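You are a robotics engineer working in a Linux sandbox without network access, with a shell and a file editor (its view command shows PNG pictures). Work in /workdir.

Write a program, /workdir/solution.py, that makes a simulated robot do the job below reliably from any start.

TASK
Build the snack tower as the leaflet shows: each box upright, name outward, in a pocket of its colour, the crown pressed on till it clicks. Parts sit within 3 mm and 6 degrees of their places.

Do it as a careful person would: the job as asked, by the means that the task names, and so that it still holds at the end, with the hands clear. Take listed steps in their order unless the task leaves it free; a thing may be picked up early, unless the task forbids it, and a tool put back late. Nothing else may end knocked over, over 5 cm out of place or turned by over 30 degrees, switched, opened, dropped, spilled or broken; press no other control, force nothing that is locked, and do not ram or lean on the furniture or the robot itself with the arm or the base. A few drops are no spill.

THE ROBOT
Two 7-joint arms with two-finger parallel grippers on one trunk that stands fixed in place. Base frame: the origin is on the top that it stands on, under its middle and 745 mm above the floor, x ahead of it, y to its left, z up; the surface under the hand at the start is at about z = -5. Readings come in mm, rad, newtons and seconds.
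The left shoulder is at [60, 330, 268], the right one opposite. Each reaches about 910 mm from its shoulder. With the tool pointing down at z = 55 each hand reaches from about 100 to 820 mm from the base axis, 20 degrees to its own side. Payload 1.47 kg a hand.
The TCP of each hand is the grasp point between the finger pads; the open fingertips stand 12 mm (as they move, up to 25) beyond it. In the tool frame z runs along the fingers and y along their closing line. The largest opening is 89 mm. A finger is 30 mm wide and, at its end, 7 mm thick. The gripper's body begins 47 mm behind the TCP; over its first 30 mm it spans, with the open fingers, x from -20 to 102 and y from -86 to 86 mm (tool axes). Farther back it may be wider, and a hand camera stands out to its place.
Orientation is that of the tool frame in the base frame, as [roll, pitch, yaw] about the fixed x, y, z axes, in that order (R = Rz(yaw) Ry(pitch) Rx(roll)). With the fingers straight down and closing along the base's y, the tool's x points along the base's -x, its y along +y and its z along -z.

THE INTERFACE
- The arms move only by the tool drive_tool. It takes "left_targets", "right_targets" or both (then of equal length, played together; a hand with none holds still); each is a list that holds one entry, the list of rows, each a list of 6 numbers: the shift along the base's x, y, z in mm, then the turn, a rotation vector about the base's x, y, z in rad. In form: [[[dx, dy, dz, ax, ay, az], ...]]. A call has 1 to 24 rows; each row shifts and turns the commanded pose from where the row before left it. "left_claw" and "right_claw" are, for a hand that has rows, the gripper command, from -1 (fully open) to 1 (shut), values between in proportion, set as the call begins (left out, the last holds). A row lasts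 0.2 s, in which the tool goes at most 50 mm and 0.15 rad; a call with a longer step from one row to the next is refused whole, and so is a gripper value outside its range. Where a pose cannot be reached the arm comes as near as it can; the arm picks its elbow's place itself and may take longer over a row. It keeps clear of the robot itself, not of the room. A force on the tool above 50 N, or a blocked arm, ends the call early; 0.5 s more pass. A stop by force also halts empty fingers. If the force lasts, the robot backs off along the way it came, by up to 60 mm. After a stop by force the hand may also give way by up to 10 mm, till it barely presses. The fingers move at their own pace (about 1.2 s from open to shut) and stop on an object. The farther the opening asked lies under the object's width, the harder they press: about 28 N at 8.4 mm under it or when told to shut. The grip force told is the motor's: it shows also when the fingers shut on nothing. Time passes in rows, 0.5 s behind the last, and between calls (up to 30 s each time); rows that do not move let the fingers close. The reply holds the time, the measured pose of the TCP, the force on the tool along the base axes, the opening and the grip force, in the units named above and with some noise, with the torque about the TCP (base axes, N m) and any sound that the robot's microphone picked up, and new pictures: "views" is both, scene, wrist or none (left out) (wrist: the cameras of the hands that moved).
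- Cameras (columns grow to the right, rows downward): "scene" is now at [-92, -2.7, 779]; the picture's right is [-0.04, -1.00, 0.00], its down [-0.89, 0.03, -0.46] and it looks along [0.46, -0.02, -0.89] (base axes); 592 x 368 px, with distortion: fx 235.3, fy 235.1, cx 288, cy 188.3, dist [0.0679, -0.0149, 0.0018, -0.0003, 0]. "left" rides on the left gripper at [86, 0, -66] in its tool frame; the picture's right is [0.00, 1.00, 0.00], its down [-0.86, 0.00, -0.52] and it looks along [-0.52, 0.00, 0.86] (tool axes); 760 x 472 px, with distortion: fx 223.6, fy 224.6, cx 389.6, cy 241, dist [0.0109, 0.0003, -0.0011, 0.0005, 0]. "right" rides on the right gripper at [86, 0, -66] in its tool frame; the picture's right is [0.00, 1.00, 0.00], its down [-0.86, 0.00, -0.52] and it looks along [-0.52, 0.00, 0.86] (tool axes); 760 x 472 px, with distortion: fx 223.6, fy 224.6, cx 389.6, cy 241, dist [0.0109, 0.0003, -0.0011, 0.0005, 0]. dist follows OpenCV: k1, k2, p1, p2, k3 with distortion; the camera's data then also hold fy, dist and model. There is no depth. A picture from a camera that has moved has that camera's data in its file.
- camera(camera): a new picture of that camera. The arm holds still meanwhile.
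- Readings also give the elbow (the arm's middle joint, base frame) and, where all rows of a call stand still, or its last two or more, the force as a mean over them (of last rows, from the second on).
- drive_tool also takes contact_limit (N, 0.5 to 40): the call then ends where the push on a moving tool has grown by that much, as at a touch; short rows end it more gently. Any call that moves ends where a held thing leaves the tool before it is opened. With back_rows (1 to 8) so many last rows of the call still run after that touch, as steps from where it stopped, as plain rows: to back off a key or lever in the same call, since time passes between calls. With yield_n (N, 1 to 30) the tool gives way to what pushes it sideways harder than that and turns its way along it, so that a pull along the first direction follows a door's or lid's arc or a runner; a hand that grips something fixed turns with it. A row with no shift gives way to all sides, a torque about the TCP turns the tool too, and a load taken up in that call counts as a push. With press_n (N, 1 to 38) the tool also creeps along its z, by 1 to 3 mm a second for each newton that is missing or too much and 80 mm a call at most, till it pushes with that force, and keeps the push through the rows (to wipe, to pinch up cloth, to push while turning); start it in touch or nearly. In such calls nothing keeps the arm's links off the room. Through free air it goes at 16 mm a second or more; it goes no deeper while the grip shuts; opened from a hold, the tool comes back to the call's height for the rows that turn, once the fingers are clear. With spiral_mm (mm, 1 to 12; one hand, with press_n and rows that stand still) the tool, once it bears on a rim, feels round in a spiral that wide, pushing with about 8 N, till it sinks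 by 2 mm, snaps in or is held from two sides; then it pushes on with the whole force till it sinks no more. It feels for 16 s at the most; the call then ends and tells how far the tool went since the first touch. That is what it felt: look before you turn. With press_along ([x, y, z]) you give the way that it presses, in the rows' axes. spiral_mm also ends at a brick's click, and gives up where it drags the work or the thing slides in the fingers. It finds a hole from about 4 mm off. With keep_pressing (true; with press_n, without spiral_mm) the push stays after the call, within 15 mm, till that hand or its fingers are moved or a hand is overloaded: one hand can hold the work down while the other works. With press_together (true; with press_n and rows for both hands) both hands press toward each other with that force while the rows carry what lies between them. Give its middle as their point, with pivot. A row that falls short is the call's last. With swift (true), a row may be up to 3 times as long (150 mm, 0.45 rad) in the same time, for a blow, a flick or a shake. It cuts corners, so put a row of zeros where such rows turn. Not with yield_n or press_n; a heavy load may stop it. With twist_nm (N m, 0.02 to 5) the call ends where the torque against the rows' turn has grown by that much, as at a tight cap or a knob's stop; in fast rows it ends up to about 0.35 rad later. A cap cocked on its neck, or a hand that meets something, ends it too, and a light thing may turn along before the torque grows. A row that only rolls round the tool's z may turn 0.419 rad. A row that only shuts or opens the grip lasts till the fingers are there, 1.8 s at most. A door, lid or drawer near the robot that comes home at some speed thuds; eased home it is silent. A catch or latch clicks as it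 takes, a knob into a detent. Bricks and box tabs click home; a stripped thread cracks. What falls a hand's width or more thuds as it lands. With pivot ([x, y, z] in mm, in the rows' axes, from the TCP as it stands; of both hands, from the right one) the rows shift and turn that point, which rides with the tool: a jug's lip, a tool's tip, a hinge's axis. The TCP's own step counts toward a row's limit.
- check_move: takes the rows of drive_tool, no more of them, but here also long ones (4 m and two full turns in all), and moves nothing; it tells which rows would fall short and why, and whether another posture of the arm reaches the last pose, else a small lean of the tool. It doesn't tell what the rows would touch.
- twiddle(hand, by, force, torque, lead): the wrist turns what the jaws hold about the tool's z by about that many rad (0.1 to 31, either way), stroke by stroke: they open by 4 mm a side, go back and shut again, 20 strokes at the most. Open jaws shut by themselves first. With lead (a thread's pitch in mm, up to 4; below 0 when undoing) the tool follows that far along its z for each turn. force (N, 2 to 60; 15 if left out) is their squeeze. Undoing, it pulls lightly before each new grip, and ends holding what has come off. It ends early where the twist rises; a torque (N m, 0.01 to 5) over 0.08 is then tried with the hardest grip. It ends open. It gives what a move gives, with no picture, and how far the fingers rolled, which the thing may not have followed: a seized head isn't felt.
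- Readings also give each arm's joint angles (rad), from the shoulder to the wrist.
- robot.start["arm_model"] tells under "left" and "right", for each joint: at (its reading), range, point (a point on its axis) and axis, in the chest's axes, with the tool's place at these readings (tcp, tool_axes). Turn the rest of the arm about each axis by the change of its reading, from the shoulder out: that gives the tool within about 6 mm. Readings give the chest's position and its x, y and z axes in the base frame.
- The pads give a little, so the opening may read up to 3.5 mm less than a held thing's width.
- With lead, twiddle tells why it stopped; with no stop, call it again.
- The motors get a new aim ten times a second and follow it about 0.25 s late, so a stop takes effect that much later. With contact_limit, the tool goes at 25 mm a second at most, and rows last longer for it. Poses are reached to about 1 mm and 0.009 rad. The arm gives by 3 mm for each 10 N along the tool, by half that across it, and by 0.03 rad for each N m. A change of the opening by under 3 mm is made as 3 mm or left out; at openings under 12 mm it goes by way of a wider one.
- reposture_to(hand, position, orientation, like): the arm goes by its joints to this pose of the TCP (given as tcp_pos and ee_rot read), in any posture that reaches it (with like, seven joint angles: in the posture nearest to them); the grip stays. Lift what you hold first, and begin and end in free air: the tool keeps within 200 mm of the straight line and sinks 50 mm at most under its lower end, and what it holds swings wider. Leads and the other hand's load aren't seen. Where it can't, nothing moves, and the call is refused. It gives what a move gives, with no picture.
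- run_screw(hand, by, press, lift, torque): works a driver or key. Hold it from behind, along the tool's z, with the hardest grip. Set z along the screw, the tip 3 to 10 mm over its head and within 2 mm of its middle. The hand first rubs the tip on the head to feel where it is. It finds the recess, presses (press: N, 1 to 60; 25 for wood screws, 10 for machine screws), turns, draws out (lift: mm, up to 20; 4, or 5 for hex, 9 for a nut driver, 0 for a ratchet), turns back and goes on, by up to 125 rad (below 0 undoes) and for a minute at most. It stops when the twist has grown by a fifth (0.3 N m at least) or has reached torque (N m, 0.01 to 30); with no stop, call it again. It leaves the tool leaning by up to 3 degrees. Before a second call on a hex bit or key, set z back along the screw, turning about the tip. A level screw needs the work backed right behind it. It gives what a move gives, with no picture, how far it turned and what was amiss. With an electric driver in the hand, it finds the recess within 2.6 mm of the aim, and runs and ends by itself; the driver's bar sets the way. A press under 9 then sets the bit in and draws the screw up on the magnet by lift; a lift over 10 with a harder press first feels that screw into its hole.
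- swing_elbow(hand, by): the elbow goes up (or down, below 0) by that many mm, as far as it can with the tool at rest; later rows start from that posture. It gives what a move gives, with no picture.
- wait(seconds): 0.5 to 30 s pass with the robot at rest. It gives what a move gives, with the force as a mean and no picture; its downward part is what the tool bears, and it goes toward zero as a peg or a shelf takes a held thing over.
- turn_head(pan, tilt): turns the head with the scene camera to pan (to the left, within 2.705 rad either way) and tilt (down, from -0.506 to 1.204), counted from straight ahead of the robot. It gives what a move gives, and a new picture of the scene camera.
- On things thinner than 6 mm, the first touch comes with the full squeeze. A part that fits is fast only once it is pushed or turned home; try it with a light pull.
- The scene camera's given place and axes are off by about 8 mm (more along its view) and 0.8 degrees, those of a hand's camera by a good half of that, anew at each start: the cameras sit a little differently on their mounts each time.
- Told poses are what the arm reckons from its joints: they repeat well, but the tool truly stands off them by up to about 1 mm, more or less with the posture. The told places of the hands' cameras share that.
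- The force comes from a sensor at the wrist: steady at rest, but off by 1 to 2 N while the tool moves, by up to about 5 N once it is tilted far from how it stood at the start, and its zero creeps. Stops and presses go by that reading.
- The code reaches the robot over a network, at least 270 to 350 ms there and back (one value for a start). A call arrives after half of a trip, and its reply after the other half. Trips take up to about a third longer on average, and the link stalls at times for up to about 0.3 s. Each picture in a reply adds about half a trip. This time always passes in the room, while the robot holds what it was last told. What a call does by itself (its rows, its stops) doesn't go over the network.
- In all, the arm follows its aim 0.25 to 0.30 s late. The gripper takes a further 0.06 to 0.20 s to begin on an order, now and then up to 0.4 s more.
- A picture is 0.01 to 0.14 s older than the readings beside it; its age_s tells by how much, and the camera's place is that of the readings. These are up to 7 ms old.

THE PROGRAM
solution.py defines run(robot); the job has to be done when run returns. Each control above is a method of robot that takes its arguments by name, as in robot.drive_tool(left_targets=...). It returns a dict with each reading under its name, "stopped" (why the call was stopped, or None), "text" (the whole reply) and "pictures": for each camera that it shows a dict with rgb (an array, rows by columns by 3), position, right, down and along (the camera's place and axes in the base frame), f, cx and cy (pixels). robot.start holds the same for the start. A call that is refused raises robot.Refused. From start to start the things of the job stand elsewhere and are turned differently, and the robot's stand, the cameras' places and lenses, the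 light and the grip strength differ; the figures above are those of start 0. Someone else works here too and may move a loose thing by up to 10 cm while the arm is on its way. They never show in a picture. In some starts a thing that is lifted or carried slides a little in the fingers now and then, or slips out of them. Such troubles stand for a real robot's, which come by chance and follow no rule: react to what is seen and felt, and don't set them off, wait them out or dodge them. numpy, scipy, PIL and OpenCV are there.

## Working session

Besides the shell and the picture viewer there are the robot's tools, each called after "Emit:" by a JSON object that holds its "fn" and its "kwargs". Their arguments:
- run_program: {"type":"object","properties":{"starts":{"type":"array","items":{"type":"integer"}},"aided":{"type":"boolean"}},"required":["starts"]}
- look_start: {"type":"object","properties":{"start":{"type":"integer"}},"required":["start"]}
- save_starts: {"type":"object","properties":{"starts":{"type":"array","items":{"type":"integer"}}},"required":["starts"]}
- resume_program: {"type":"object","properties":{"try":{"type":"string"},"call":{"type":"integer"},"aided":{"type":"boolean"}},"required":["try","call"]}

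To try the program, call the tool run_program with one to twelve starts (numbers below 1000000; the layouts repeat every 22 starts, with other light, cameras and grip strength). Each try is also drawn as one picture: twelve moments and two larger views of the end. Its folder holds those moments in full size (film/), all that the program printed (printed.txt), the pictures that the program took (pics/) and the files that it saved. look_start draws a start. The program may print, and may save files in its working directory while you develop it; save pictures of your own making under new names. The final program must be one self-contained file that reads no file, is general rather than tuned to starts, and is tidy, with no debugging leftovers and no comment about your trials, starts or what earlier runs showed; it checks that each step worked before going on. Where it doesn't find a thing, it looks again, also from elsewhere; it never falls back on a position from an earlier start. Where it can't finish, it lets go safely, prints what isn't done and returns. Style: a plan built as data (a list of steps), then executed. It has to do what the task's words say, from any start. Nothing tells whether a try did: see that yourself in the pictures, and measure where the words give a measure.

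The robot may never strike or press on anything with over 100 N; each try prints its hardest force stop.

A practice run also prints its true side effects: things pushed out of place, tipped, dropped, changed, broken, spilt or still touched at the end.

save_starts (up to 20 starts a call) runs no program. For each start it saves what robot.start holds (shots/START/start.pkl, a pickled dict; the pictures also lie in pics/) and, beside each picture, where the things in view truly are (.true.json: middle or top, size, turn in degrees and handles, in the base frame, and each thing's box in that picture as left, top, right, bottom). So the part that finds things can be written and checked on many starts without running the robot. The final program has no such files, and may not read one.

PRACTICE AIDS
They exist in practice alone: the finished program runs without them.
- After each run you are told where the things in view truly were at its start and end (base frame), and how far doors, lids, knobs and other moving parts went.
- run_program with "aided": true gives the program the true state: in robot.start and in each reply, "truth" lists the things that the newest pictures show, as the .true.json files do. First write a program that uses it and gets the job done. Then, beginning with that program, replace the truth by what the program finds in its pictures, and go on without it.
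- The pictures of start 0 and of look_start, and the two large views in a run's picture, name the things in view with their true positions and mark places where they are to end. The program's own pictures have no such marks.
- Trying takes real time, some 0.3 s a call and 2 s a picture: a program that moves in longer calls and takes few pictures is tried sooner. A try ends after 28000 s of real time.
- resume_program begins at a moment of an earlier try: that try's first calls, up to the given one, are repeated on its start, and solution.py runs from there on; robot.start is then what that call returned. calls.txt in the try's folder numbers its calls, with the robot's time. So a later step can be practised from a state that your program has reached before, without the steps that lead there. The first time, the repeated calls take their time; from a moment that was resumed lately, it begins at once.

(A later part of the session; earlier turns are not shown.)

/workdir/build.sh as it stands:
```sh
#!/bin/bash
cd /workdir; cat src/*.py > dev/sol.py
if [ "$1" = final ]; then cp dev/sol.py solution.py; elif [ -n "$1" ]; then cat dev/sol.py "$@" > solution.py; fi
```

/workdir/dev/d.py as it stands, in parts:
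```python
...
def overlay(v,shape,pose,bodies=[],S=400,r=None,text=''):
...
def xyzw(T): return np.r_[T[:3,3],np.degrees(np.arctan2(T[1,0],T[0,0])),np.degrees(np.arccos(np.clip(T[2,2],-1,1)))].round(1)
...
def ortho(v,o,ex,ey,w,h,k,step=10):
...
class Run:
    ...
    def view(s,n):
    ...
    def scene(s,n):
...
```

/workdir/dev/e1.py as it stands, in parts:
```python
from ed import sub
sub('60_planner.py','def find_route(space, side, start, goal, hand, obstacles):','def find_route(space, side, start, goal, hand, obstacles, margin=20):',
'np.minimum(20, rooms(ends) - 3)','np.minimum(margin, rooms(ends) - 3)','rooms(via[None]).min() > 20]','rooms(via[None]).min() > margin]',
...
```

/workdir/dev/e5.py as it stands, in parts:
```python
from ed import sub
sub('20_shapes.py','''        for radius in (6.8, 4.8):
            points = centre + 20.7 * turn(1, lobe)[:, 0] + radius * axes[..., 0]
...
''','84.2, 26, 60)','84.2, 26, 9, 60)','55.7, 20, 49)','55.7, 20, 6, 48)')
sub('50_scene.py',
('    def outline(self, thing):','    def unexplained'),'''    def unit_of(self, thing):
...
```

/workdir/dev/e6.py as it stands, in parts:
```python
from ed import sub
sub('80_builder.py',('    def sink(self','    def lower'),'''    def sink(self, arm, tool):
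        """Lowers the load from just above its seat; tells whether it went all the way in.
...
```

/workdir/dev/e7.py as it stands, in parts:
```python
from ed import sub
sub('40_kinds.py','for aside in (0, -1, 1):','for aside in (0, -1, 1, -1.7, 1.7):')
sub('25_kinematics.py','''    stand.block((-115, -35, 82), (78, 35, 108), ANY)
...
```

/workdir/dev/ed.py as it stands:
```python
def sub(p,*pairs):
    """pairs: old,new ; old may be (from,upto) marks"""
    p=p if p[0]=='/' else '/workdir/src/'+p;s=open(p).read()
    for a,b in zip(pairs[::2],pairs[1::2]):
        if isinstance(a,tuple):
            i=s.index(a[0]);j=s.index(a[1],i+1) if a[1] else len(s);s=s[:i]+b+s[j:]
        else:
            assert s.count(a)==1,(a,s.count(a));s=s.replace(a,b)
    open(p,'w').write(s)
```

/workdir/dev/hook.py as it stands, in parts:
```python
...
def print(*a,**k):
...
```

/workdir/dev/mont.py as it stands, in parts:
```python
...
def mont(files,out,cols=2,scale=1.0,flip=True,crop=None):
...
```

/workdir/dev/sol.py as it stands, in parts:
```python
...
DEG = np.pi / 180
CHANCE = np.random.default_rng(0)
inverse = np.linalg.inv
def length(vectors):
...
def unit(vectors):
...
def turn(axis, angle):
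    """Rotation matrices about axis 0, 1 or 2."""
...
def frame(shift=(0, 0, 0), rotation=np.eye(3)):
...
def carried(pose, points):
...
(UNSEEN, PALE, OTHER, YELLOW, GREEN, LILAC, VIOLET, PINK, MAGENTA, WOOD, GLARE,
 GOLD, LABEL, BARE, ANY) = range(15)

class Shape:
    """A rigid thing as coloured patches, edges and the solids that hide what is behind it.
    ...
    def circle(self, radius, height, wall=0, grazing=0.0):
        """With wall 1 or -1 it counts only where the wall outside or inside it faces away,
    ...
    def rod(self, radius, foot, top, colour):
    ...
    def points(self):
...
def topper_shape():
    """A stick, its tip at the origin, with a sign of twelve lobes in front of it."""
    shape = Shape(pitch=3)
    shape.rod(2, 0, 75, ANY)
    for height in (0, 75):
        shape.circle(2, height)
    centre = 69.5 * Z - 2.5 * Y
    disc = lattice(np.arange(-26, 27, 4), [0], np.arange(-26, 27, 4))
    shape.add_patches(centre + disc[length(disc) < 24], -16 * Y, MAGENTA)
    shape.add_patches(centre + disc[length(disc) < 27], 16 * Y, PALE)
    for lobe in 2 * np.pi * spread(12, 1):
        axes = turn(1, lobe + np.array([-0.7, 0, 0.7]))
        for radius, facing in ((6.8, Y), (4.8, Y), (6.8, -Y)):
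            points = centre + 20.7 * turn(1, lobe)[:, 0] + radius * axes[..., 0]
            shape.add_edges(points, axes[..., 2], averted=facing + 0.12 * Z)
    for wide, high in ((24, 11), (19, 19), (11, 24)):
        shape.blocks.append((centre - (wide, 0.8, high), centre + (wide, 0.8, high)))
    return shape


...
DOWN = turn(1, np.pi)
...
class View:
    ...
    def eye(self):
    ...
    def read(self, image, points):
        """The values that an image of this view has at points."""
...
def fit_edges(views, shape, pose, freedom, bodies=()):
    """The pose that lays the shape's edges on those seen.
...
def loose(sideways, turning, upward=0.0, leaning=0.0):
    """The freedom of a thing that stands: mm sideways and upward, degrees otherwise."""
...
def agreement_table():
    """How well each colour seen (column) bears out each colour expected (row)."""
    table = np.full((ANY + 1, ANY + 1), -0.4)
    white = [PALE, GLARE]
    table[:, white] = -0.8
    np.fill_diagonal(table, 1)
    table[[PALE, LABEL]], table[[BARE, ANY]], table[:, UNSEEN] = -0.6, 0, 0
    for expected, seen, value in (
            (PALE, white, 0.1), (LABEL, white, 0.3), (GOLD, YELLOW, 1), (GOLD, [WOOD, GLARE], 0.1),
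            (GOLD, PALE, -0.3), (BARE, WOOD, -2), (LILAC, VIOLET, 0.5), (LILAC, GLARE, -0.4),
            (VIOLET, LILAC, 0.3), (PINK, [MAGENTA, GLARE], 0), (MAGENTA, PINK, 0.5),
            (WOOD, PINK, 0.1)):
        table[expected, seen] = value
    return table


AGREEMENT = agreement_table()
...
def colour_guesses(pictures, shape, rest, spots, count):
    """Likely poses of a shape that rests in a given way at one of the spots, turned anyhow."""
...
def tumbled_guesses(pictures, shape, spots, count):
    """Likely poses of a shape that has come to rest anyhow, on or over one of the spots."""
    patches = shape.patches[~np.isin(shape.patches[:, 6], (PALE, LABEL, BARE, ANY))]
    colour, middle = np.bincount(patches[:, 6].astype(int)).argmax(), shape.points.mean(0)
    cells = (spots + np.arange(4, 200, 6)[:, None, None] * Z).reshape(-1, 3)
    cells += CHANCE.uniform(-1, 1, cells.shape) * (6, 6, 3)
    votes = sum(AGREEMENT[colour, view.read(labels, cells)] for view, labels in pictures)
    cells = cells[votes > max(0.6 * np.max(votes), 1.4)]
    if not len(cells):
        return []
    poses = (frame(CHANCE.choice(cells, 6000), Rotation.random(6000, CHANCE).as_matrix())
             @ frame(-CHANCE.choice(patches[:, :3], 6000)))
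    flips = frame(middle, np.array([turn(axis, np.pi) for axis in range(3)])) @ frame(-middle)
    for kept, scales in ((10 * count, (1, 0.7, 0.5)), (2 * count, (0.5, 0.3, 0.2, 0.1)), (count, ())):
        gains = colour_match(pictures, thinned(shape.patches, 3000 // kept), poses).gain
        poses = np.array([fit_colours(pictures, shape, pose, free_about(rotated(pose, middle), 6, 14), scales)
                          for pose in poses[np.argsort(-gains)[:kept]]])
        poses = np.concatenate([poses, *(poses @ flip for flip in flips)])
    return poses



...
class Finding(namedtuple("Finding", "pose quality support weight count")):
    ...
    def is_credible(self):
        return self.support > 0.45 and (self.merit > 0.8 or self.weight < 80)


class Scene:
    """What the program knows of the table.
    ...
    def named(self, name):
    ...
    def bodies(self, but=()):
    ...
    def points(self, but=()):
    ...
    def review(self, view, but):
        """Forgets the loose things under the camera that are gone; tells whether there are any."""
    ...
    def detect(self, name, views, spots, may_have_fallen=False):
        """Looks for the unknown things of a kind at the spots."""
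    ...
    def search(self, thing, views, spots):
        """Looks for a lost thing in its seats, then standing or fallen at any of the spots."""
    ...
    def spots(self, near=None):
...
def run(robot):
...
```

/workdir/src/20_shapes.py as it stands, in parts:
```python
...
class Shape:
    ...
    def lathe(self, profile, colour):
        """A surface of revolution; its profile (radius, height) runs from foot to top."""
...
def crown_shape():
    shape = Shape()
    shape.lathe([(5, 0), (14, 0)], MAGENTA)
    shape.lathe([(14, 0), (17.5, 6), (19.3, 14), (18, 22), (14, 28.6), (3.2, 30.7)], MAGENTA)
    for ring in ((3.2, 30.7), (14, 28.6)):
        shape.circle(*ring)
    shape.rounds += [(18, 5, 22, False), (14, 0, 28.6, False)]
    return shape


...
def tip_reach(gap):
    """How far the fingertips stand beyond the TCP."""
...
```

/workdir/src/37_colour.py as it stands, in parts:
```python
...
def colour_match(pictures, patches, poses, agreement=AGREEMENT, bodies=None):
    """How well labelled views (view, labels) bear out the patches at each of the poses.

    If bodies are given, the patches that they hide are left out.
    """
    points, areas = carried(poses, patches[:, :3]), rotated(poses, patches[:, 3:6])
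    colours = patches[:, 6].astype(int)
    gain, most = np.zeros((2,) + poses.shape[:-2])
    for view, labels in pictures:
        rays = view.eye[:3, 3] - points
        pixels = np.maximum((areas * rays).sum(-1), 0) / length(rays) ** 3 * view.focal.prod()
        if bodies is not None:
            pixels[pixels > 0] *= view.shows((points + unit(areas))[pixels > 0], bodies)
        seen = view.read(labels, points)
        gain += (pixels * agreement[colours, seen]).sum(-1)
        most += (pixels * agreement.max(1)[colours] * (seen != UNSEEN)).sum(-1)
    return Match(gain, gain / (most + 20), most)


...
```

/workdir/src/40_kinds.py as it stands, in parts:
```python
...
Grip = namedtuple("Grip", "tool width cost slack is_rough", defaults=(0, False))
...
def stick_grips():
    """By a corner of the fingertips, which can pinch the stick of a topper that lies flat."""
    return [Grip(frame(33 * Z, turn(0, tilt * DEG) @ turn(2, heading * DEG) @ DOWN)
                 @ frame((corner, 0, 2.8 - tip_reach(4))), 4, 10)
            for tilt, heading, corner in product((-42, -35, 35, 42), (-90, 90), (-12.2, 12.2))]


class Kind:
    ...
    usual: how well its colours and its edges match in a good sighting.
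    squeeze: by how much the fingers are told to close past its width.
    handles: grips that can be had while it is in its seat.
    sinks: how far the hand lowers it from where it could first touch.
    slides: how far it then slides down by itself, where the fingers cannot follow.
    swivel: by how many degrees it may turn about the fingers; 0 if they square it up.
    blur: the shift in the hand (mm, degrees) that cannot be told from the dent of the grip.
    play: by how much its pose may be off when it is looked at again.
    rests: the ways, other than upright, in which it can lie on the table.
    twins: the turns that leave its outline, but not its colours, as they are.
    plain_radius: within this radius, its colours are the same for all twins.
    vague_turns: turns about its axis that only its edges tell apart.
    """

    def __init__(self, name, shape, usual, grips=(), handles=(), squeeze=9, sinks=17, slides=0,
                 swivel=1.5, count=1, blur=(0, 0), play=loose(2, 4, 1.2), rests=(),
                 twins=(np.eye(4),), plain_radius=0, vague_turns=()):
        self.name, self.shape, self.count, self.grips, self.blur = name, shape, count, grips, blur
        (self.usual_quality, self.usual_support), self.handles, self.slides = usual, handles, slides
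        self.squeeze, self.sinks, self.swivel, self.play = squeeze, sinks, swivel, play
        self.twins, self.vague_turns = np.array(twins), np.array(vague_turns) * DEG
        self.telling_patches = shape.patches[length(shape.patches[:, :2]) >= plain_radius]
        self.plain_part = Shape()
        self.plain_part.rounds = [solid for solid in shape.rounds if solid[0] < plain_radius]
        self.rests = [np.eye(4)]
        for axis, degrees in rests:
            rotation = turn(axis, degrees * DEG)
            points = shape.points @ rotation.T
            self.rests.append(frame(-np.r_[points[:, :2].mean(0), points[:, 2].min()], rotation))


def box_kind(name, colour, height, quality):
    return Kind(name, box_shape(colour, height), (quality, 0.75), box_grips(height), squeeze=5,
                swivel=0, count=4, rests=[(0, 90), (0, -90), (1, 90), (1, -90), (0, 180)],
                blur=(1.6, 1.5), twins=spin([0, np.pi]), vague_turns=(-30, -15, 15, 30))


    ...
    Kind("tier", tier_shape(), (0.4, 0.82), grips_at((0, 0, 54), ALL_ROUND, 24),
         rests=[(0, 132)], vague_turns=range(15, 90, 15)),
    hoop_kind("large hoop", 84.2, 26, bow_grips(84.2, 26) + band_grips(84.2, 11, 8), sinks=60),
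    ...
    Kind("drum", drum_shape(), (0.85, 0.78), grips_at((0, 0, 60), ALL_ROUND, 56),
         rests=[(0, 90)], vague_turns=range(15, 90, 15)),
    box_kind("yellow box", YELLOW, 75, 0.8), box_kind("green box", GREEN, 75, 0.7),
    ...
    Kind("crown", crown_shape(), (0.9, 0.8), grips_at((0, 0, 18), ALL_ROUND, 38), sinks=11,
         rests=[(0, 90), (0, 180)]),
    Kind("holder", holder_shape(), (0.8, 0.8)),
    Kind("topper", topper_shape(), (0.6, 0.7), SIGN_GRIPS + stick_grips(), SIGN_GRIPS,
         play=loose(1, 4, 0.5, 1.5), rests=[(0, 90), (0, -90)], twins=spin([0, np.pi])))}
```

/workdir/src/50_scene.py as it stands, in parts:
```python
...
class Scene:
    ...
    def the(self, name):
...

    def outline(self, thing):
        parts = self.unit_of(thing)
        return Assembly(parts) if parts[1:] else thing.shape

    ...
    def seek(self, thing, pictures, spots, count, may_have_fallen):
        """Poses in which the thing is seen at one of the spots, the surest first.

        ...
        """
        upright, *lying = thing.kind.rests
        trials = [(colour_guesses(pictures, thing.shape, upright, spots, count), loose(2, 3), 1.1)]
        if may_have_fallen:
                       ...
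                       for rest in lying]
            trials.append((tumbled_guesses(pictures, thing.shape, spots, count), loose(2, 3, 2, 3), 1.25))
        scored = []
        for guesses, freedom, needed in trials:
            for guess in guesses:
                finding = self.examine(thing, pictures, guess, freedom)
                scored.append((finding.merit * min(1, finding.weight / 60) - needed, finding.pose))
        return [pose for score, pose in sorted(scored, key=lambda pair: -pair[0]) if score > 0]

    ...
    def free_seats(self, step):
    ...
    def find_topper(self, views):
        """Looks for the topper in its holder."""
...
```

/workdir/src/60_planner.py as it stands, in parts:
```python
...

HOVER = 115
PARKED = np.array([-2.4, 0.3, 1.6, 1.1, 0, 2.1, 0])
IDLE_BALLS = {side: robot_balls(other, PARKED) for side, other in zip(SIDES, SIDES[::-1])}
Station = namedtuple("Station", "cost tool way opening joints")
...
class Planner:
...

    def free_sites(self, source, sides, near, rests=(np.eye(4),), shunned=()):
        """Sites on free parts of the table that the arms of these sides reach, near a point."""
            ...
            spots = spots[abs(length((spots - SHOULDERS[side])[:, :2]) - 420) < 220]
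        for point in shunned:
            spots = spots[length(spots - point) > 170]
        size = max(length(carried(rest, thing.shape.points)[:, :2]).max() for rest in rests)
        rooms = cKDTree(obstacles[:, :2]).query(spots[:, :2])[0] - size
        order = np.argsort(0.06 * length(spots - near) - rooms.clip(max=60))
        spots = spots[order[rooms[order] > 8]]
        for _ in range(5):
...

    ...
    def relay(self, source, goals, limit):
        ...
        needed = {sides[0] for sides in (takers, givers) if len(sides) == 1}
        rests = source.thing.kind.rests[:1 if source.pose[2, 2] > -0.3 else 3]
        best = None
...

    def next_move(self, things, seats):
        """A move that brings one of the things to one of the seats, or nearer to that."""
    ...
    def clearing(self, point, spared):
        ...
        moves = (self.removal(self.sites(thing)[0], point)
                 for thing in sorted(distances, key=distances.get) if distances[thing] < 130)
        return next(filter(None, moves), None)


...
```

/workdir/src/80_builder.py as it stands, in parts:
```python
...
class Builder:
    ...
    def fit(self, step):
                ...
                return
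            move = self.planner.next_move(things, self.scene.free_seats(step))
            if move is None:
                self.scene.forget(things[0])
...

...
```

View /tmp/a.png

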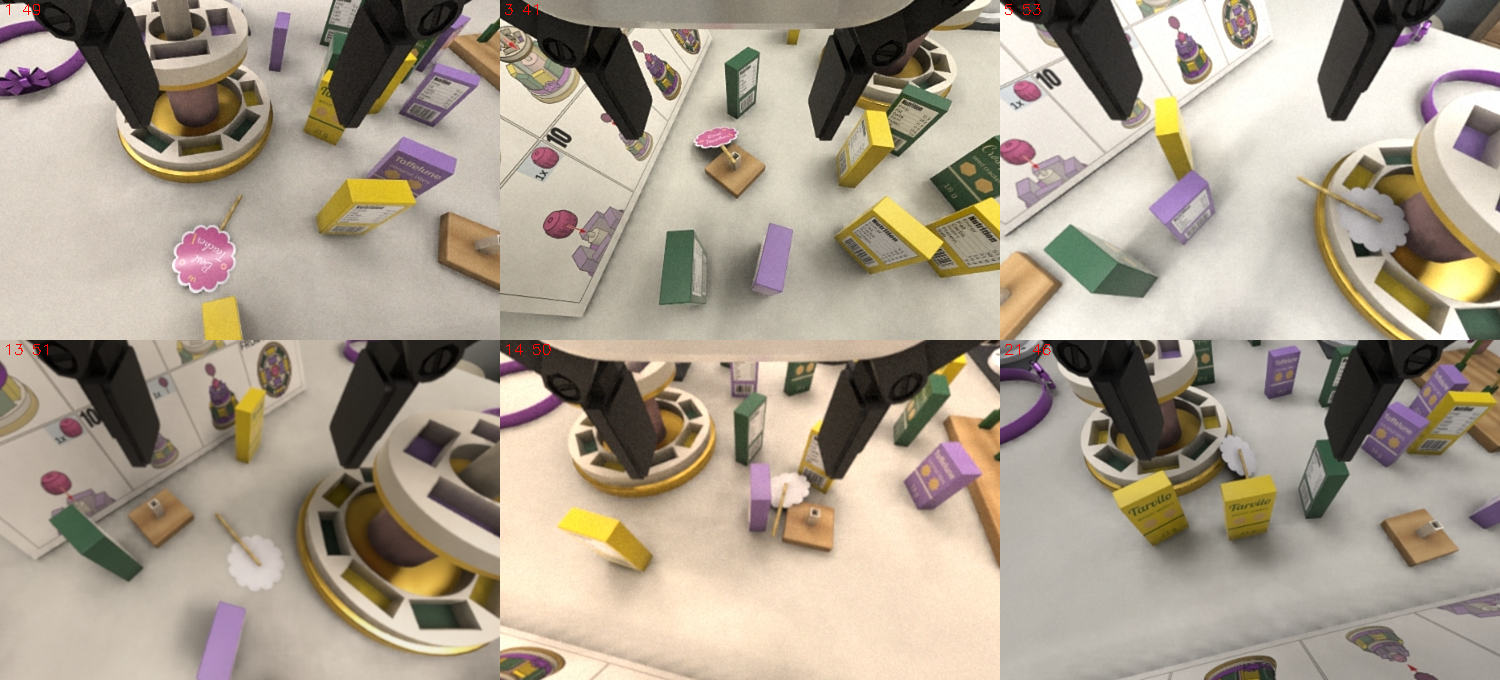

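```bash
cd /workdir/dev; python - <<'E'
from ed import sub
sub('20_shapes.py',' GOLD, LABEL, BARE, ANY) = range(15)',' GOLD, STRAW, LABEL, BARE, ANY) = range(16)','shape.rod(2, 0, 75, ANY)','shape.rod(2, 0, 75, STRAW)')
sub('37_colour.py','(WOOD, PINK, 0.1)):','(WOOD, PINK, 0.1), (STRAW, [WOOD, YELLOW], 1), (STRAW, white, -0.2)):',
('    colour, middle = np.bin','    flips = '),'''    cells = (spots + np.arange(3, 200, 6)[:, None, None] * Z).reshape(-1, 3).repeat(3, 0)
    cells += CHANCE.uniform(-1, 1, cells.shape) * (6, 6, 3)
    seen, middle, poses = [view.read(labels, cells) for view, labels in pictures], shape.points.mean(0), []
    for colour in set(patches[:, 6].astype(int)):
        votes = AGREEMENT[colour, seen].sum(0)
        likely = cells[votes > max(0.6 * votes.max(), 1.4)]
        if len(likely):
            poses.extend(frame(CHANCE.choice(likely, 6000), Rotation.random(6000, CHANCE).as_matrix())
                         @ frame(-CHANCE.choice(patches[patches[:, 6] == colour, :3], 6000)))
    if not poses:
        return []
    poses = np.array(poses)
''')
sub('50_scene.py','return self.support > 0.45 and (self.merit > 0.8 or self.weight < 80)','return self.support > 1 or self.support > 0.45 and (self.merit > 0.8 or self.weight < 80)')
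E
../build.sh; cat > t54.py <<'E'
from d import *
import sol
J=[];_e=Scene.examine
def ex(s,t,p,pose,fr):
    r=_e(s,t,p,pose,fr);J.append((r,fr[2,2]));return r
Scene.examine=ex
def test(run,N,name,show=True):
    R=Run(run);sc=R.scene(N[0]);V=[R.view(n) for n in N];t=[t for t in sc.named(name) if t.pose is None][0];J.clear();t0=time.time()
    for v in V:sc.review(v,[])
    sc.detect(name,V,sc.spots(np.r_[t.last_place[:2],sc.table]),True)
    o=[]
    for k in (0,1,2):
        f=max([r for r,z in J if z==k],key=lambda f:f.merit*min(1,f.weight/60),default=None)
        if f:o.append('%d: q%.2f s%.2f w%d n%d %s'%(k,f.quality,f.support,f.weight,f.count,xyzw(f.pose).round().astype(int)))
    print(run[9:],'%ds'%(time.time()-t0),t.pose is not None,' | '.join(o),flush=True)
    P=t.pose if t.pose is not None else max(J,key=lambda x:x[0].merit)[0].pose
    return [overlay(v,t.shape,P,sc.bodies([t]),200,text=run[9:]+' '+str(t.pose is not None)) for v in V[:2]]
if __name__=='__main__':
    ims=[]
    for s,N in ((1,(49,50,51)),(3,(41,42)),(5,(53,54,55)),(13,(51,52)),(14,(50,51,52)),(21,(46,47,48)),(17,(45,46,47)),(17,(73,74,75))):ims+=test(f'027_start{s}',N,'topper')
    mont(ims,'/tmp/a.png',cols=8,flip=False)
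E
OMP_NUM_THREADS=1 python t54.py
```

```text
1 3s True 0: q0.70 s0.49 w119 n29 [ 285 -327   -6 -123    0] | 1: q1.45 s1.12 w3344 n285 [ 439 -336   -5 -129   90] | 2: q1.43 s1.12 w3300 n299 [ 439 -336   -5 -129   90]
3 2s True 0: q1.29 s0.44 w117 n60 [387 308 -10 -92   0] | 1: q1.02 s0.70 w1729 n127 [ 436   86   -8 -107   89] | 2: q1.61 s1.05 w1660 n196 [ 473  117   31 -152  116]
5 2s True 0: q0.34 s0.40 w511 n272 [ 625 -397   -8   27    0] | 1: q0.78 s0.26 w309 n148 [ 332 -498   -6  109   93] | 2: q1.52 s0.48 w8961 n23 [ 591 -430  200  -81   92]
13 2s True 0: q0.47 s0.54 w285 n195 [ 589 -232    1   16    0] | 1: q0.72 s0.41 w331 n159 [598 -88   3 -38  90] | 2: q1.65 s0.89 w3479 n17 [404  51 130 101  24]
14 3s False 0: q0.40 s0.57 w113 n71 [ 254 -240   -9 -105    0] | 1: q0.91 s0.41 w868 n249 [379 -87  -6  81  91] | 2: q0.98 s0.43 w8629 n98 [469 -48 184  34  89]
21 3s True 0: q0.59 s0.77 w94 n96 [630 -15  -3 124   0] | 1: q0.71 s0.44 w595 n232 [ 635  -49   -1 -138   90] | 2: q1.64 s0.69 w8910 n71 [535  15 237 160 118]
17 3s True 0: q0.86 s0.26 w1947 n164 [ 324 -175   -5  -79    0] | 1: q1.58 s1.04 w3216 n256 [ 418 -193   -5   73   89] | 2: q1.66 s0.44 w3460 n42 [ 466 -361  155  -51   61]
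17 3s True 0: q0.76 s0.40 w1727 n259 [ 357 -188   -5   20    0] | 1: q1.52 s0.91 w3808 n235 [ 301 -220   -5  -48   88] | 2: q1.58 s1.09 w3894 n282 [ 418 -194   -6   73   88]
```

View /tmp/a.png

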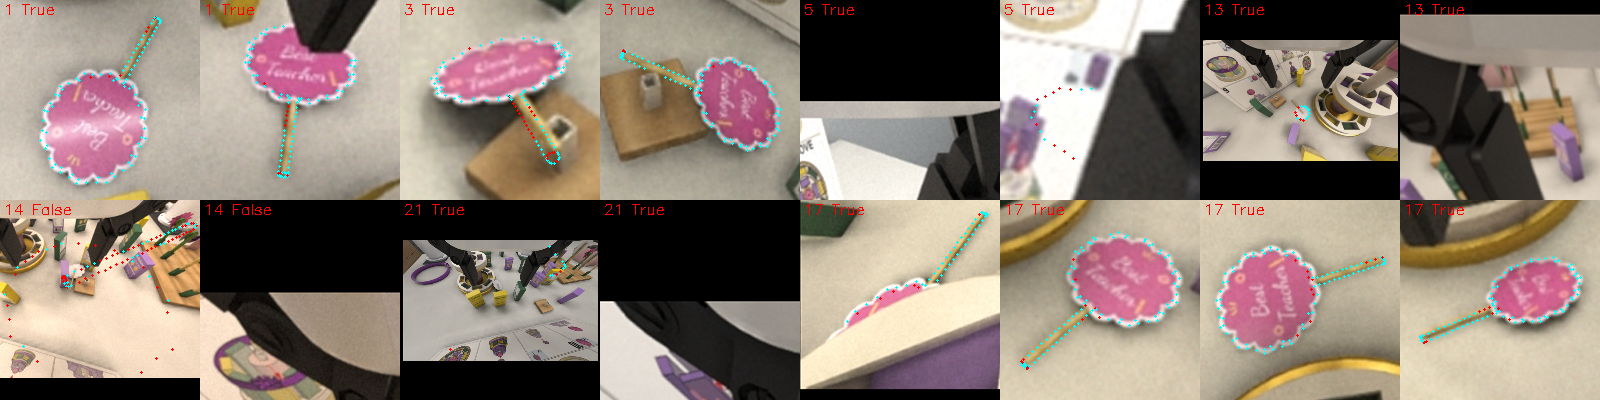

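```bash
cd /workdir/dev; python - <<'E'
from ed import sub
sub('37_colour.py','''        pixels = np.maximum((areas * rays).sum(-1), 0) / length(rays) ** 3 * view.focal.prod()
''','''        ranges = length(rays)
        pixels = (areas * rays).sum(-1).clip(0) / ranges * view.focal.prod() / ranges.clip(220) ** 2
''','np.arange(3, 200, 6)','np.arange(3, 180, 6)')
sub('40_kinds.py','topper_shape(), (0.6, 0.7)','topper_shape(), (0.8, 0.7)')
sub('50_scene.py','1.17)','1.25)','loose(2, 3, 2, 3), 1.25)','loose(2, 4, 2, 4), 1.35)','min(1, finding.weight / 60) - needed, finding.pose))','''sureness - needed, finding.pose))''',
'''                scored.append''','''                sureness = min(1, finding.weight / 60, finding.count / 50 if needed > 1.2 else 1)
                scored.append''')
E
../build.sh; cat > t55.py <<'E'
from d import *
J=[];_j=Scene.judge
def j(*a):J.append(_j(*a));return J[-1]
Scene.judge=j
def t(run,N):
    R=Run(run);sc=R.scene(N[-1]+1);J.clear();sc.the('topper').pose=None;sc.find_topper([R.view(n) for n in N]);f=max(J,key=lambda f:f.merit);return '%s q%.2f s%.2f n%d'%(run[9:],f.quality,f.support,f.count)
print([t(f'027_start{s}',N) for s,N in ((1,(49,50,51)),(1,(54,55)),(3,(41,42)),(5,(53,54,55)),(13,(51,52)),(13,range(57,65)),(14,(50,51,52)),(21,range(49,57)))])
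print([t(f'027_start{s}',N) for s,N in ((2,(45,46,47)),(2,(50,51,52)),(5,(49,50)))])
print([t(d.split('/')[-1],range(0,16,2)) for d in glob.glob('/workdir/runs/02[57]_*')])
E
export OMP_NUM_THREADS=1; python t55.py > /tmp/a.txt 2>&1 & python t54.py; wait; cat /tmp/a.txt
```

```text
1 3s True 0: q0.62 s0.50 w70 n27 [ 284 -326   -6 -124    0] | 1: q1.08 s1.11 w3248 n285 [ 439 -336   -5 -129   90] | 2: q1.07 s1.12 w3248 n285 [ 439 -336   -5 -129   89]
3 2s True 0: q1.04 s0.47 w114 n60 [410 312 -10 -97   0] | 1: q0.80 s0.91 w1660 n104 [ 439   90   -9 -111   90] | 2: q1.20 s1.06 w1623 n195 [ 473  116   30 -152  117]
5 3s False 0: q0.43 s0.48 w457 n253 [ 633 -397   -8   23    0] | 1: q0.75 s0.30 w96 n75 [ 280 -497   -5   94   87] | 2: q0.56 s0.41 w935 n307 [ 618 -388   47 -111  107]
13 2s True 0: q0.33 s0.49 w257 n128 [ 568 -152    1  126    0] | 1: q-0.08 s0.78 w243 n95 [673  42   2 -97  92] | 2: q0.73 s1.10 w687 n203 [ 498    7    0 -100   89]
14 3s False 0: q0.18 s0.60 w113 n65 [ 256 -230   -9 -108    0] | 1: q0.69 s0.67 w695 n201 [ 429  -96   -5 -103   86] | 2: q0.81 s0.42 w932 n282 [384 -84   6  79  91]
21 3s False 0: q0.45 s0.82 w95 n91 [633 -14  -3 118   0] | 1: q0.62 s0.52 w497 n200 [ 664  -18    0 -104   91] | 2: q0.51 s0.54 w857 n278 [ 608   36    5 -154   91]
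17 3s True 0: q0.24 s0.69 w54 n59 [ 373 -315   -5 -132    0] | 1: q1.11 s0.80 w3247 n257 [ 418 -197   -3   70   90] | 2: q1.19 s1.08 w3211 n257 [ 418 -193   -5   73   88]
17 3s True 0: q0.22 s0.31 w370 n153 [320 156  -5 -62   0] | 1: q1.14 s0.91 w3674 n228 [ 302 -222   -5  -46   87] | 2: q1.19 s1.09 w3805 n284 [ 418 -194   -6   72   88]
['1 q0.47 s0.32 n143', '1 q0.38 s0.21 n161', '3 q0.25 s0.46 n122', '5 q-0.01 s0.46 n183', '13 q0.37 s0.33 n128', '13 q0.42 s0.31 n378', '14 q-0.12 s0.21 n96', '21 q0.43 s0.28 n307']
['2 q1.08 s1.04 n190', '2 q0.92 s1.08 n177', '5 q1.04 s1.15 n93']
Traceback (most recent call last):
  File "/workdir/dev/t55.py", line 9, in <module>
    print([t(d.split('/')[-1],range(0,16,2)) for d in glob.glob('/workdir/runs/02[57]_*')])
           ~^^^^^^^^^^^^^^^^^^^^^^^^^^^^^^^^
  File "/workdir/dev/t55.py", line 6, in t
    R=Run(run);sc=R.scene(N[-1]+1);J.clear();sc.the('topper').pose=None;sc.find_topper([R.view(n) for n in N]);f=max(J,key=lambda f:f.merit);return '%s q%.2f s%.2f n%d'%(run[9:],f.quality,f.support,f.count)
                                                                                                                 ~~~^^^^^^^^^^^^^^^^^^^^^^^^
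ValueError: max() iterable argument is empty
```

```bash
cd /workdir; for s in 0 1 2 5 6 8 12 13 14 17 21; do echo "== $s"; awk '/STEP.*fit crown/{f=1} /STEP.*press crown/{f=0} f' runs/027_start$s/trace.txt | grep "DROP\|SEARCH\|MOVE\|!!" | grep -v slipped | tail -n +2 | cut -c1-135 | sed 's/array//; s/  */ /g; s/fit crown: //; s/call [0-9]* //; s/None, np.True_//; s/crown //' | head -$((s==0||s==8?8:4)) | tr '\n' ';'; echo; done; cd dev; cat > t53.py <<'E'
from d import *
import re
ims=[]
for s in (0,1,2,5,8,12,13,14,17,21):
    R=Run(f'027_start{s}');l=[x for x in open(R.dir+'/trace.txt') if 'SEARCH crown' in x][0];N=eval(re.search(r'\[.*?\]',l)[0]);sc=R.scene(N[-1]+1);t=sc.the('crown')
    for n in (N+[N[-1]+1,N[-1]+2])[-4:]:ims.append(overlay(R.view(n),t.shape,t.pose,[],190,r=32,text=f'{s} {n}'))
mont(ims,'/tmp/a.png',cols=8,flip=False)
E
python t53.py
```

```text
== 0
 DROP [ 217.4 -284.1 111. ] [0. 0. 5.]; SEARCH [44, 45] (([ 182.1, -254.4, 18.3]), 'up', [-0.93, -0.3, -0.22], None, True);MOVE t409 large hoop left RELAY c0 w52 g0 lean 0/0 [ 342.2 -203.8 -4.7] [ 368. -226. -4.4];MOVE t460 large hoop left RELAY c0 w52 g0 lean 0/0 [ 368. -226. -4.9] [ 368. -226. -4.4];MOVE t494 large hoop left RELAY c0 w52 g0 lean 0/0 [ 367.6 -225.4 -4.8] [ 368. -226. -4.4];MOVE t527 large hoop left RELAY c0 w52 g0 lean 0/0 [ 367.6 -226.6 -4.5] [ 368. -226. -4.4];MOVE t563 large hoop left RELAY c0 w52 g0 lean 0/0 [ 367.5 -226.7 -5. ] [ 368. -226. -4.4];MOVE t598 large hoop left RELAY c0 w52 g0 lean 0/0 [ 367.5 -225.9 -5. ] [ 368. -226. -4.4];
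== 1
 DROP [ 385.1 -628.4 165.3] [ 3.4 17.2 9.6]; SEARCH [32, 33, 34] (([ 351.9, -670.9, 24.2]), 'up', [0.0, -0.01, -1.0], None, True);MOVE t259 right RELAY c8 w38 g0 lean 0/0 [ 351.9 -670.9 24.2] [ 440. -526. 23.5];!! the hand missed the crown;
== 2
 DROP [ 389. -542.4 191.2] [ 6.6 17.7 6.4]; SEARCH [33, 34, 35] (([ 502.3, -466. , -6.1]), 'up', [0.0, 0.0, 1.0], None, True);MOVE t264 right 0 c1 w38 g0 lean 0/0 [ 502.3 -466. -6.1] [ 390.8 -300.1 159.2];
== 5
 DROP [ 336.9 -584.5 207.4] [ 3.9 18. 7.7]; SEARCH [37, 38, 39] (([ 330. , -584.3, -8.1]), 'up', [0.0, 0.0, 1.0], None, True);MOVE t330 right 0 c1 w38 g0 lean 0/0 [ 330. -584.3 -8.1] [ 321.5 -405.4 156.1];
== 6
 DROP [ 376. -432.6 180.8] [ 3. 18.1 8. ]; SEARCH [44, 45, 46] None; SEARCH [47, 48, 49, 50, 51, 52, 53, 54] None;!! the is nowhere to be seen;
== 8
 DROP [ 227.4 -430. 249.8] [11.5 15.5 5.3]; SEARCH [51, 52] (([ 352.7, -408.9, 17.2]), 'up', [-0.0, 1.0, 0.05], None, True);MOVE t406 right 0 c12 w38 g0 lean 42/45 [ 352.7 -408.9 17.2] [ 273. -227.9 163.3];!! the stands otherwise than it did;MOVE t418 right 0 c10 w38 g0 lean 42/45 [ 359.1 -398.2 19.5] [ 273. -227.9 163.3];!! the stands otherwise than it did;MOVE t427 right 0 c10 w38 g0 lean 42/45 [ 352.5 -409.7 20.1] [ 273. -227.9 163.3];!! the does not go down;
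== 12
 DROP [ 335.2 -502.5 198.6] [ 3.5 18.3 7.3]; SEARCH [33, 34, 35] (([ 342.7, -513.1, -6.2]), 'up', [0.03, -0.01, 1.0], None, True);MOVE t291 right 90 c37 w38 g0 lean 58/60 [ 342.7 -513.1 -6.2] [ 295.9 -307.3 159.1];
== 13
 DROP [147. -92.6 136.2] [15.5 -5.4 11.4]; SEARCH [39, 40, 41] (([ 238.3, -103. , 18. ]), 'up', [0.0, 1.0, -0.02], None, True);MOVE t358 right 0 c37 w38 g0 lean 61/30 [ 238.3 -103. 18. ] [340.2 -86.9 163.9];
== 14
 DROP [ -0.6 -527.7 107. ] [0. 0. 5.]; SEARCH [38, 39, 40] (([ -7.4, -521.2, -8.6]), 'up', [0.0, 0.0, 1.0], None, True);MOVE t321 right 180 c4 w38 g0 lean 15/15 [ -7.4 -521.2 -8.6] [ 296.4 -272.3 156.3];
== 17
 DROP [ 326.2 -547.5 179.7] [ 6.9 16.7 8.7]; SEARCH [33, 34, 35] (([ 406.5, -473.4, -5.4]), 'up', [0.0, 0.0, 1.0], None, True);MOVE t269 right 0 c5 w38 g0 lean 0/0 [ 406.5 -473.4 -5.4] [ 318. -302.7 158.9];
== 21
 DROP [285.1 -47.8 220.3] [12.9 4.5 14.6]; SEARCH [34, 35, 36] (([293.9, -39.7, 107.3]), 'up', [-0.03, 0.02, 1.0], None, True);MOVE t280 left 0 c4 w38 g0 lean 2/0 [293.9 -39.7 107.3] [331.7 -24.6 160.7];
```

View /tmp/a.png

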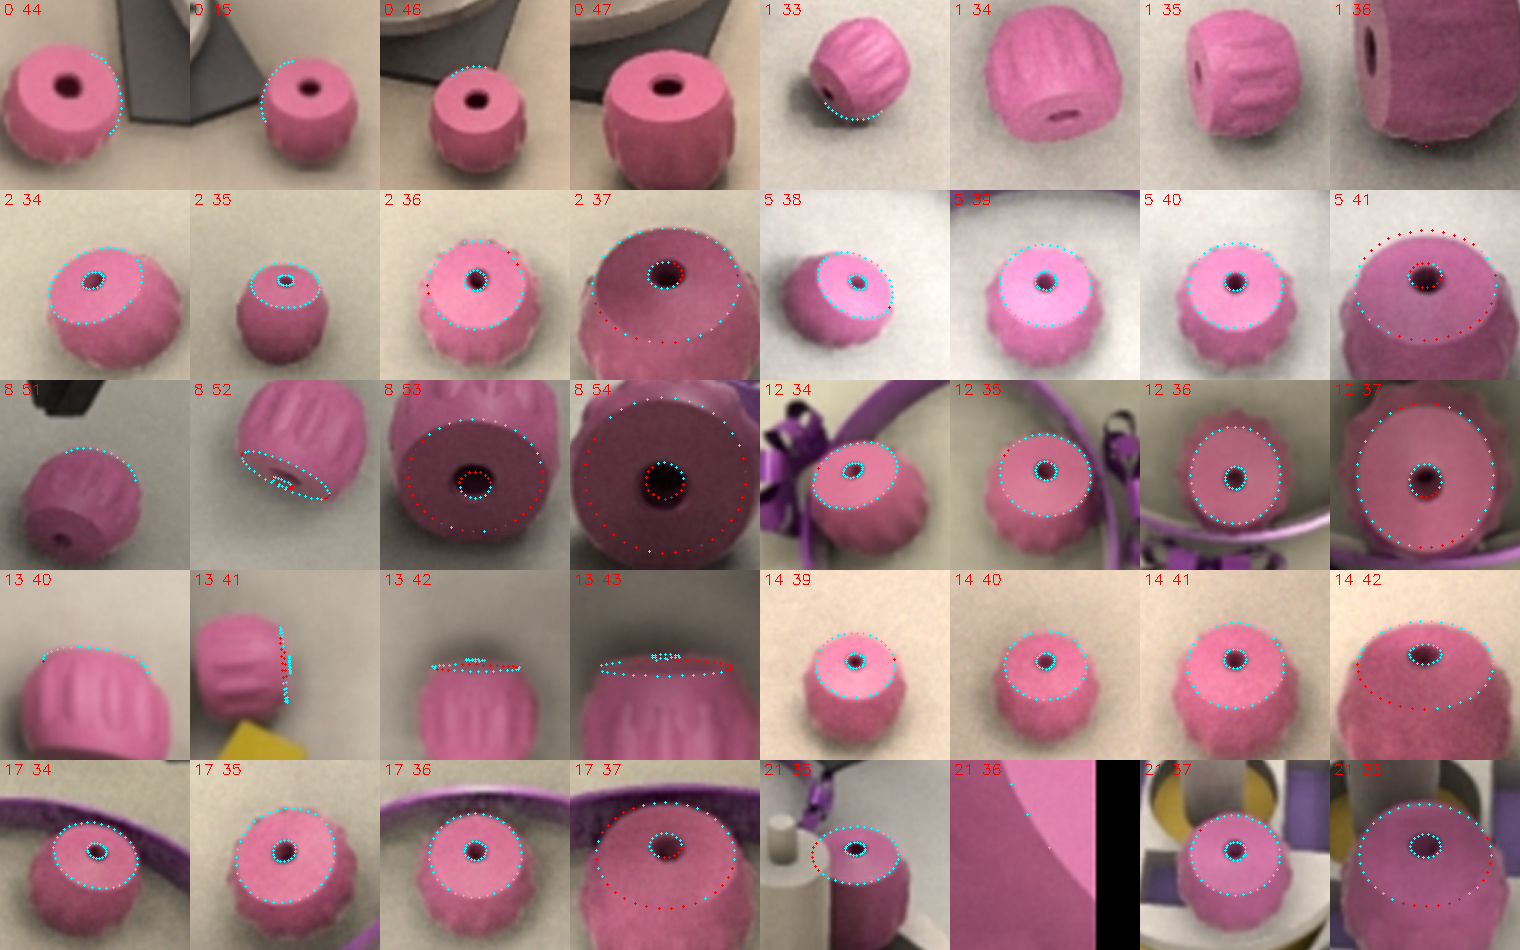

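```bash
cd /workdir/dev; cat > t56.py <<'E'
from d import *
R=Run('027_start0');sc=R.scene(46);V=[R.view(n) for n in (44,45,46,47)];c=carried(sc.the('crown').pose,15*Z)[0]
def sh(rs):
    s=Shape()
    for r in rs:s.circle(r,0)
    return s
P=frame((c[0],c[1],sc.table+30.7));P=fit_edges(V,sh([4.4,16.3]),P,loose(2,0,2,4)).pose;print(xyzw(P),sc.table)
for r in (15.5,16,16.5,17):f=fit_edges(V,sh([4.4,r]),P,loose(.5,0,.5,2));print(r,round(f.support,2),xyzw(f.pose))
for r in (3.8,4.1,4.4,4.7):f=fit_edges(V,sh([r]),P,loose(.3,0,.3,.1));print(r,round(f.support,2),xyzw(f.pose))
R=Run('027_start13');sc=R.scene(42);t=sc.the('crown');ims=[]
for n in (41,42):
    v=R.view(n);c=carried(t.pose,15*Z)[0];ez=t.pose[:3,2];ex=unit(np.cross(ez,v.eye[:3,3]-c));print(unit(v.eye[:3,3]-c)@ez);ims.append(ortho(v,c-20*ez,ex,ez,50,40,9,5))
mont(ims,'/tmp/a.png',cols=2,flip=False)
E
python t56.py
```

```text
[ 168.1 -260.6   24.5   -0.     0.7] -4.164521822548128
15.5 0.87 [ 168.2 -260.6   24.5   -0.     2.5]
16 0.91 [ 168.2 -260.6   24.5   -0.     0.4]
16.5 0.89 [ 168.1 -260.6   24.4   -0.     1.5]
17 0.81 [ 167.9 -260.6   24.3   -0.     3.2]
3.8 0.62 [ 168.3 -260.5   24.2   -0.     0.7]
4.1 0.75 [ 168.2 -260.5   24.5   -0.     0.7]
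4.4 0.87 [ 168.2 -260.6   24.4   -0.     0.7]
4.7 0.93 [ 168.2 -260.6   24.4   -0.     0.7]
0.09631108914547112
0.12061602552122207
```

View /tmp/a.png

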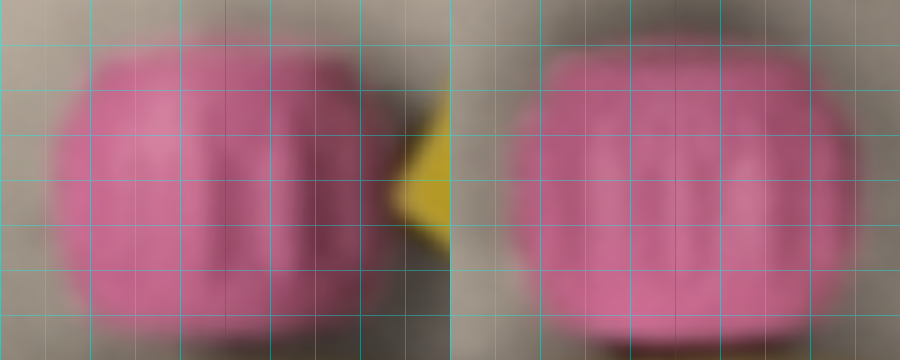

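```bash
cd /workdir/dev; python - <<'E'
from ed import sub
sub('20_shapes.py',('    shape.lathe([(5, 0), (14, 0)], MAGENTA)','    shape.rounds += [(18'),'''    shape.lathe([(5, 0), (16, 0), (18, 6), (19.3, 14), (18, 22), (14, 28.6), (3.2, 30.7)], MAGENTA)
    for ring in ((3.2, 30.7), (14, 28.6), (4.6, 0, 0, -1), (16, 0, 0, -1)):
        shape.circle(*ring)
''')
sub('40_kinds.py','rests: the ways, other than upright, in which it can lie on the table.','rests: the ways (axis, degrees) in which it can stand or lie on the table.',
'rests=(),','rests=((0, 0),),','self.rests = [np.eye(4)]','self.rests = []',
'rests=[(0, 90), (0, -90), (1, 90)','rests=[(0, 0), (0, 90), (0, -90), (1, 90)','rests=[(0, 132)]','rests=[(0, 0), (0, 132)]','rests=[(0, 90)], vague','rests=[(0, 0), (0, 90)], vague','rests=[(0, 90), (0, 180)]','rests=[(0, 0), (0, 90), (0, 180)]',
'''    """By a corner of the fingertips, which can pinch the stick of a topper that lies flat."""
    return [Grip(frame(33 * Z, turn(0, tilt * DEG) @ turn(2, heading * DEG) @ DOWN)
                 @ frame((corner, 0, 2.8 - tip_reach(4))), 4, 10)
            for tilt, heading, corner in product((-42, -35, 35, 42), (-90, 90), (-12.2, 12.2))]
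''','''    """By a corner of the fingertips, which can pinch the stick of a topper that lies flat."""
    return [Grip(frame(33 * Z, turn(0, side * tilt * DEG) @ turn(2, heading * DEG) @ DOWN)
                 @ frame((corner, 0, 2.3 - tip_reach(4))), 4, 10)
            for side, tilt, heading, corner
            in product((-1, 1), (35, 42, 60, 90, 120), (-90, 90), (-12.2, 12.2))]
''')
sub('50_scene.py',('        upright, *lying','        scored = []'),'''        trials = [(colour_guesses(pictures, thing.shape, rest, spots, count),
                   *((loose(2, 3), 1.1) if rest[2, 2] == 1 else (loose(2, 3, 1.5, 2), 1.25)))
                  for rest in thing.kind.rests[:None if may_have_fallen else 1]]
        if may_have_fallen:
            trials.append((tumbled_guesses(pictures, thing.shape, spots, count), loose(2, 4, 2, 4), 1.35))
''')
sub('60_planner.py','near, rests=(np.eye(4),), shunned','near, rests, shunned','''        for point in shunned:
            spots = spots[length(spots - point) > 170]
        size = max(length(carried(rest, thing.shape.points)[:, :2]).max() for rest in rests)
''','''        size = max(length(carried(rest, thing.shape.points)[:, :2]).max() for rest in rests)
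        for point in shunned:
            spots = spots[length(spots - point) > ELBOW_ROOM + size + 5]
''','distances[thing] < 130','distances[thing] < ELBOW_ROOM','HOVER = 115\n','HOVER = 115\nELBOW_ROOM = 125\n','if source.pose[2, 2] > -0.3 else 3]','if source.pose[2, 2] > 0.7 else 3]')
sub('80_builder.py','''            move = self.planner.next_move(things, self.scene.free_seats(step))
''','''            things = [thing for thing in things if self.scene.is_on_tower(thing)] or things
            move = self.planner.next_move(things, self.scene.free_seats(step))
''')
sub('50_scene.py','''    def outline(self''','''    def is_on_tower(self, thing):
        points = carried(inverse(self.the("base").pose) @ thing.pose, thing.shape.points)
        return length(points[:, :2]).min() < 90

    def outline(self''')
E
../build.sh; cat > t57.py <<'E'
from t54 import *
import re
ims=[]
for s in (0,1,2,5,8,12,13,14,17,21):
    l=[x for x in open(f'/workdir/runs/027_start{s}/trace.txt') if 'SEARCH crown' in x][0];N=eval(re.search(r'\[.*?\]',l)[0]);i=test(f'027_start{s}',N,'crown')
    if s in (0,1,8,13):ims+=i
mont(ims,'/tmp/a.png',cols=8,flip=False)
E
OMP_NUM_THREADS=1 python t57.py | sed 's/  */ /g'; grep -h "DROP\|SEARCH" ../runs/027_*/trace.txt | grep "tier\|drum" | sed 's/array//; s/  */ /g' | cut -c1-110
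```

```text
0 2s True 0: q0.99 s0.53 w1899 n110 [ 170 -260 -4 40 0] | 2: q1.09 s0.62 w1911 n154 [ 163 -266 24 21 152]
1 3s True 0: q0.97 s0.51 w2749 n165 [ 355 -670 -6 52 0] | 2: q1.09 s1.06 w2800 n189 [ 343 -678 14 -40 101]
2 3s True 0: q1.08 s1.09 w2707 n165 [ 502 -466 -6 158 0] | 2: q1.08 s1.15 w2702 n165 [ 502 -466 -7 -141 1]
5 3s True 0: q0.99 s1.00 w2672 n165 [ 330 -584 -8 -135 0] | 2: q0.97 s1.18 w2662 n165 [ 330 -584 -9 34 1]
8 2s True 0: q1.02 s0.48 w1936 n110 [ 360 -398 -1 -113 0] | 2: q1.00 s0.69 w2049 n110 [ 372 -402 10 38 59]
12 3s True 0: q1.08 s1.00 w2676 n165 [ 344 -513 -5 -93 0] | 2: q1.07 s1.20 w2647 n165 [ 343 -513 -6 99 1]
13 3s True 0: q0.94 s0.37 w2899 n165 [ 223 -101 1 4 0] | 2: q1.08 s0.85 w2919 n180 [ 238 -103 18 -92 91]
14 3s True 0: q1.06 s1.12 w2960 n165 [ -7 -521 -9 -58 0] | 2: q1.04 s0.47 w2981 n165 [ -18 -524 -3 -164 46]
17 3s True 0: q1.07 s1.03 w2781 n165 [ 406 -473 -5 -171 0] | 2: q1.07 s1.20 w2770 n165 [ 406 -473 -6 146 1]
21 2s True 0: q-0.61 s0.00 w73 n0 [409 -30 -3 75 0] | 2: q1.09 s1.19 w1903 n55 [295 -40 108 -25 0]
 DROP call 64 drum [428.3 193.8 110.8] [0. 0. 5.]
 SEARCH drum [24, 25, 26] (([421.3, 168.6, -4.2]), 'up', [0.0, 0.0, 1.0], None, True)
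 DROP call 113 tier [384.3 -66.4 204.6] [-16.9 9.1 5.6]
 SEARCH tier [34, 35, 36] (([412.1, -67.5, 11.4]), 'up', [-0.04, 0.26, 0.96], None, True)
 DROP call 61 drum [423.7 196.4 115.5] [0. 0. 5.]
 SEARCH drum [24, 25, 26] (([400.2, 206.1, -0.4]), 'up', [-0.0, -0.0, 1.0], None, True)
 SEARCH tier [29, 30] (([ 438.4, -485.1, -8.3]), 'up', [-0.0, -0.0, 1.0], None, True)
 DROP call 80 tier [ 437.4 -471.4 186.6] [-15.8 10.7 5.9]
 SEARCH tier [27, 28, 29] (([ 437.4, -476. , 8.5]), 'up', [0.17, -0.21, 0.96], None, True)
 SEARCH drum [24, 25, 26] (([440.3, -80.6, -0.8]), 'up', [0.0, 0.0, 1.0], None, True)
 DROP call 85 drum [ 428.4 -100.8 115.7] [-10. -17.2 1.8]
 SEARCH drum [29, 30, 31] (([422.4, -96.8, -0.8]), 'up', [0.0, 0.0, 1.0], None, True)
 DROP call 84 tier [ 402.4 -352.8 153.7] [-8.5 16.7 7. ]
 SEARCH tier [29, 30, 31] None
 SEARCH tier [32, 33, 34, 35, 36, 37, 38] None
 SEARCH tier [39, 40, 41] (([ 442.4, -288.2, 19.8]), 'up', [-0.13, 0.32, 0.94], None, True)
```

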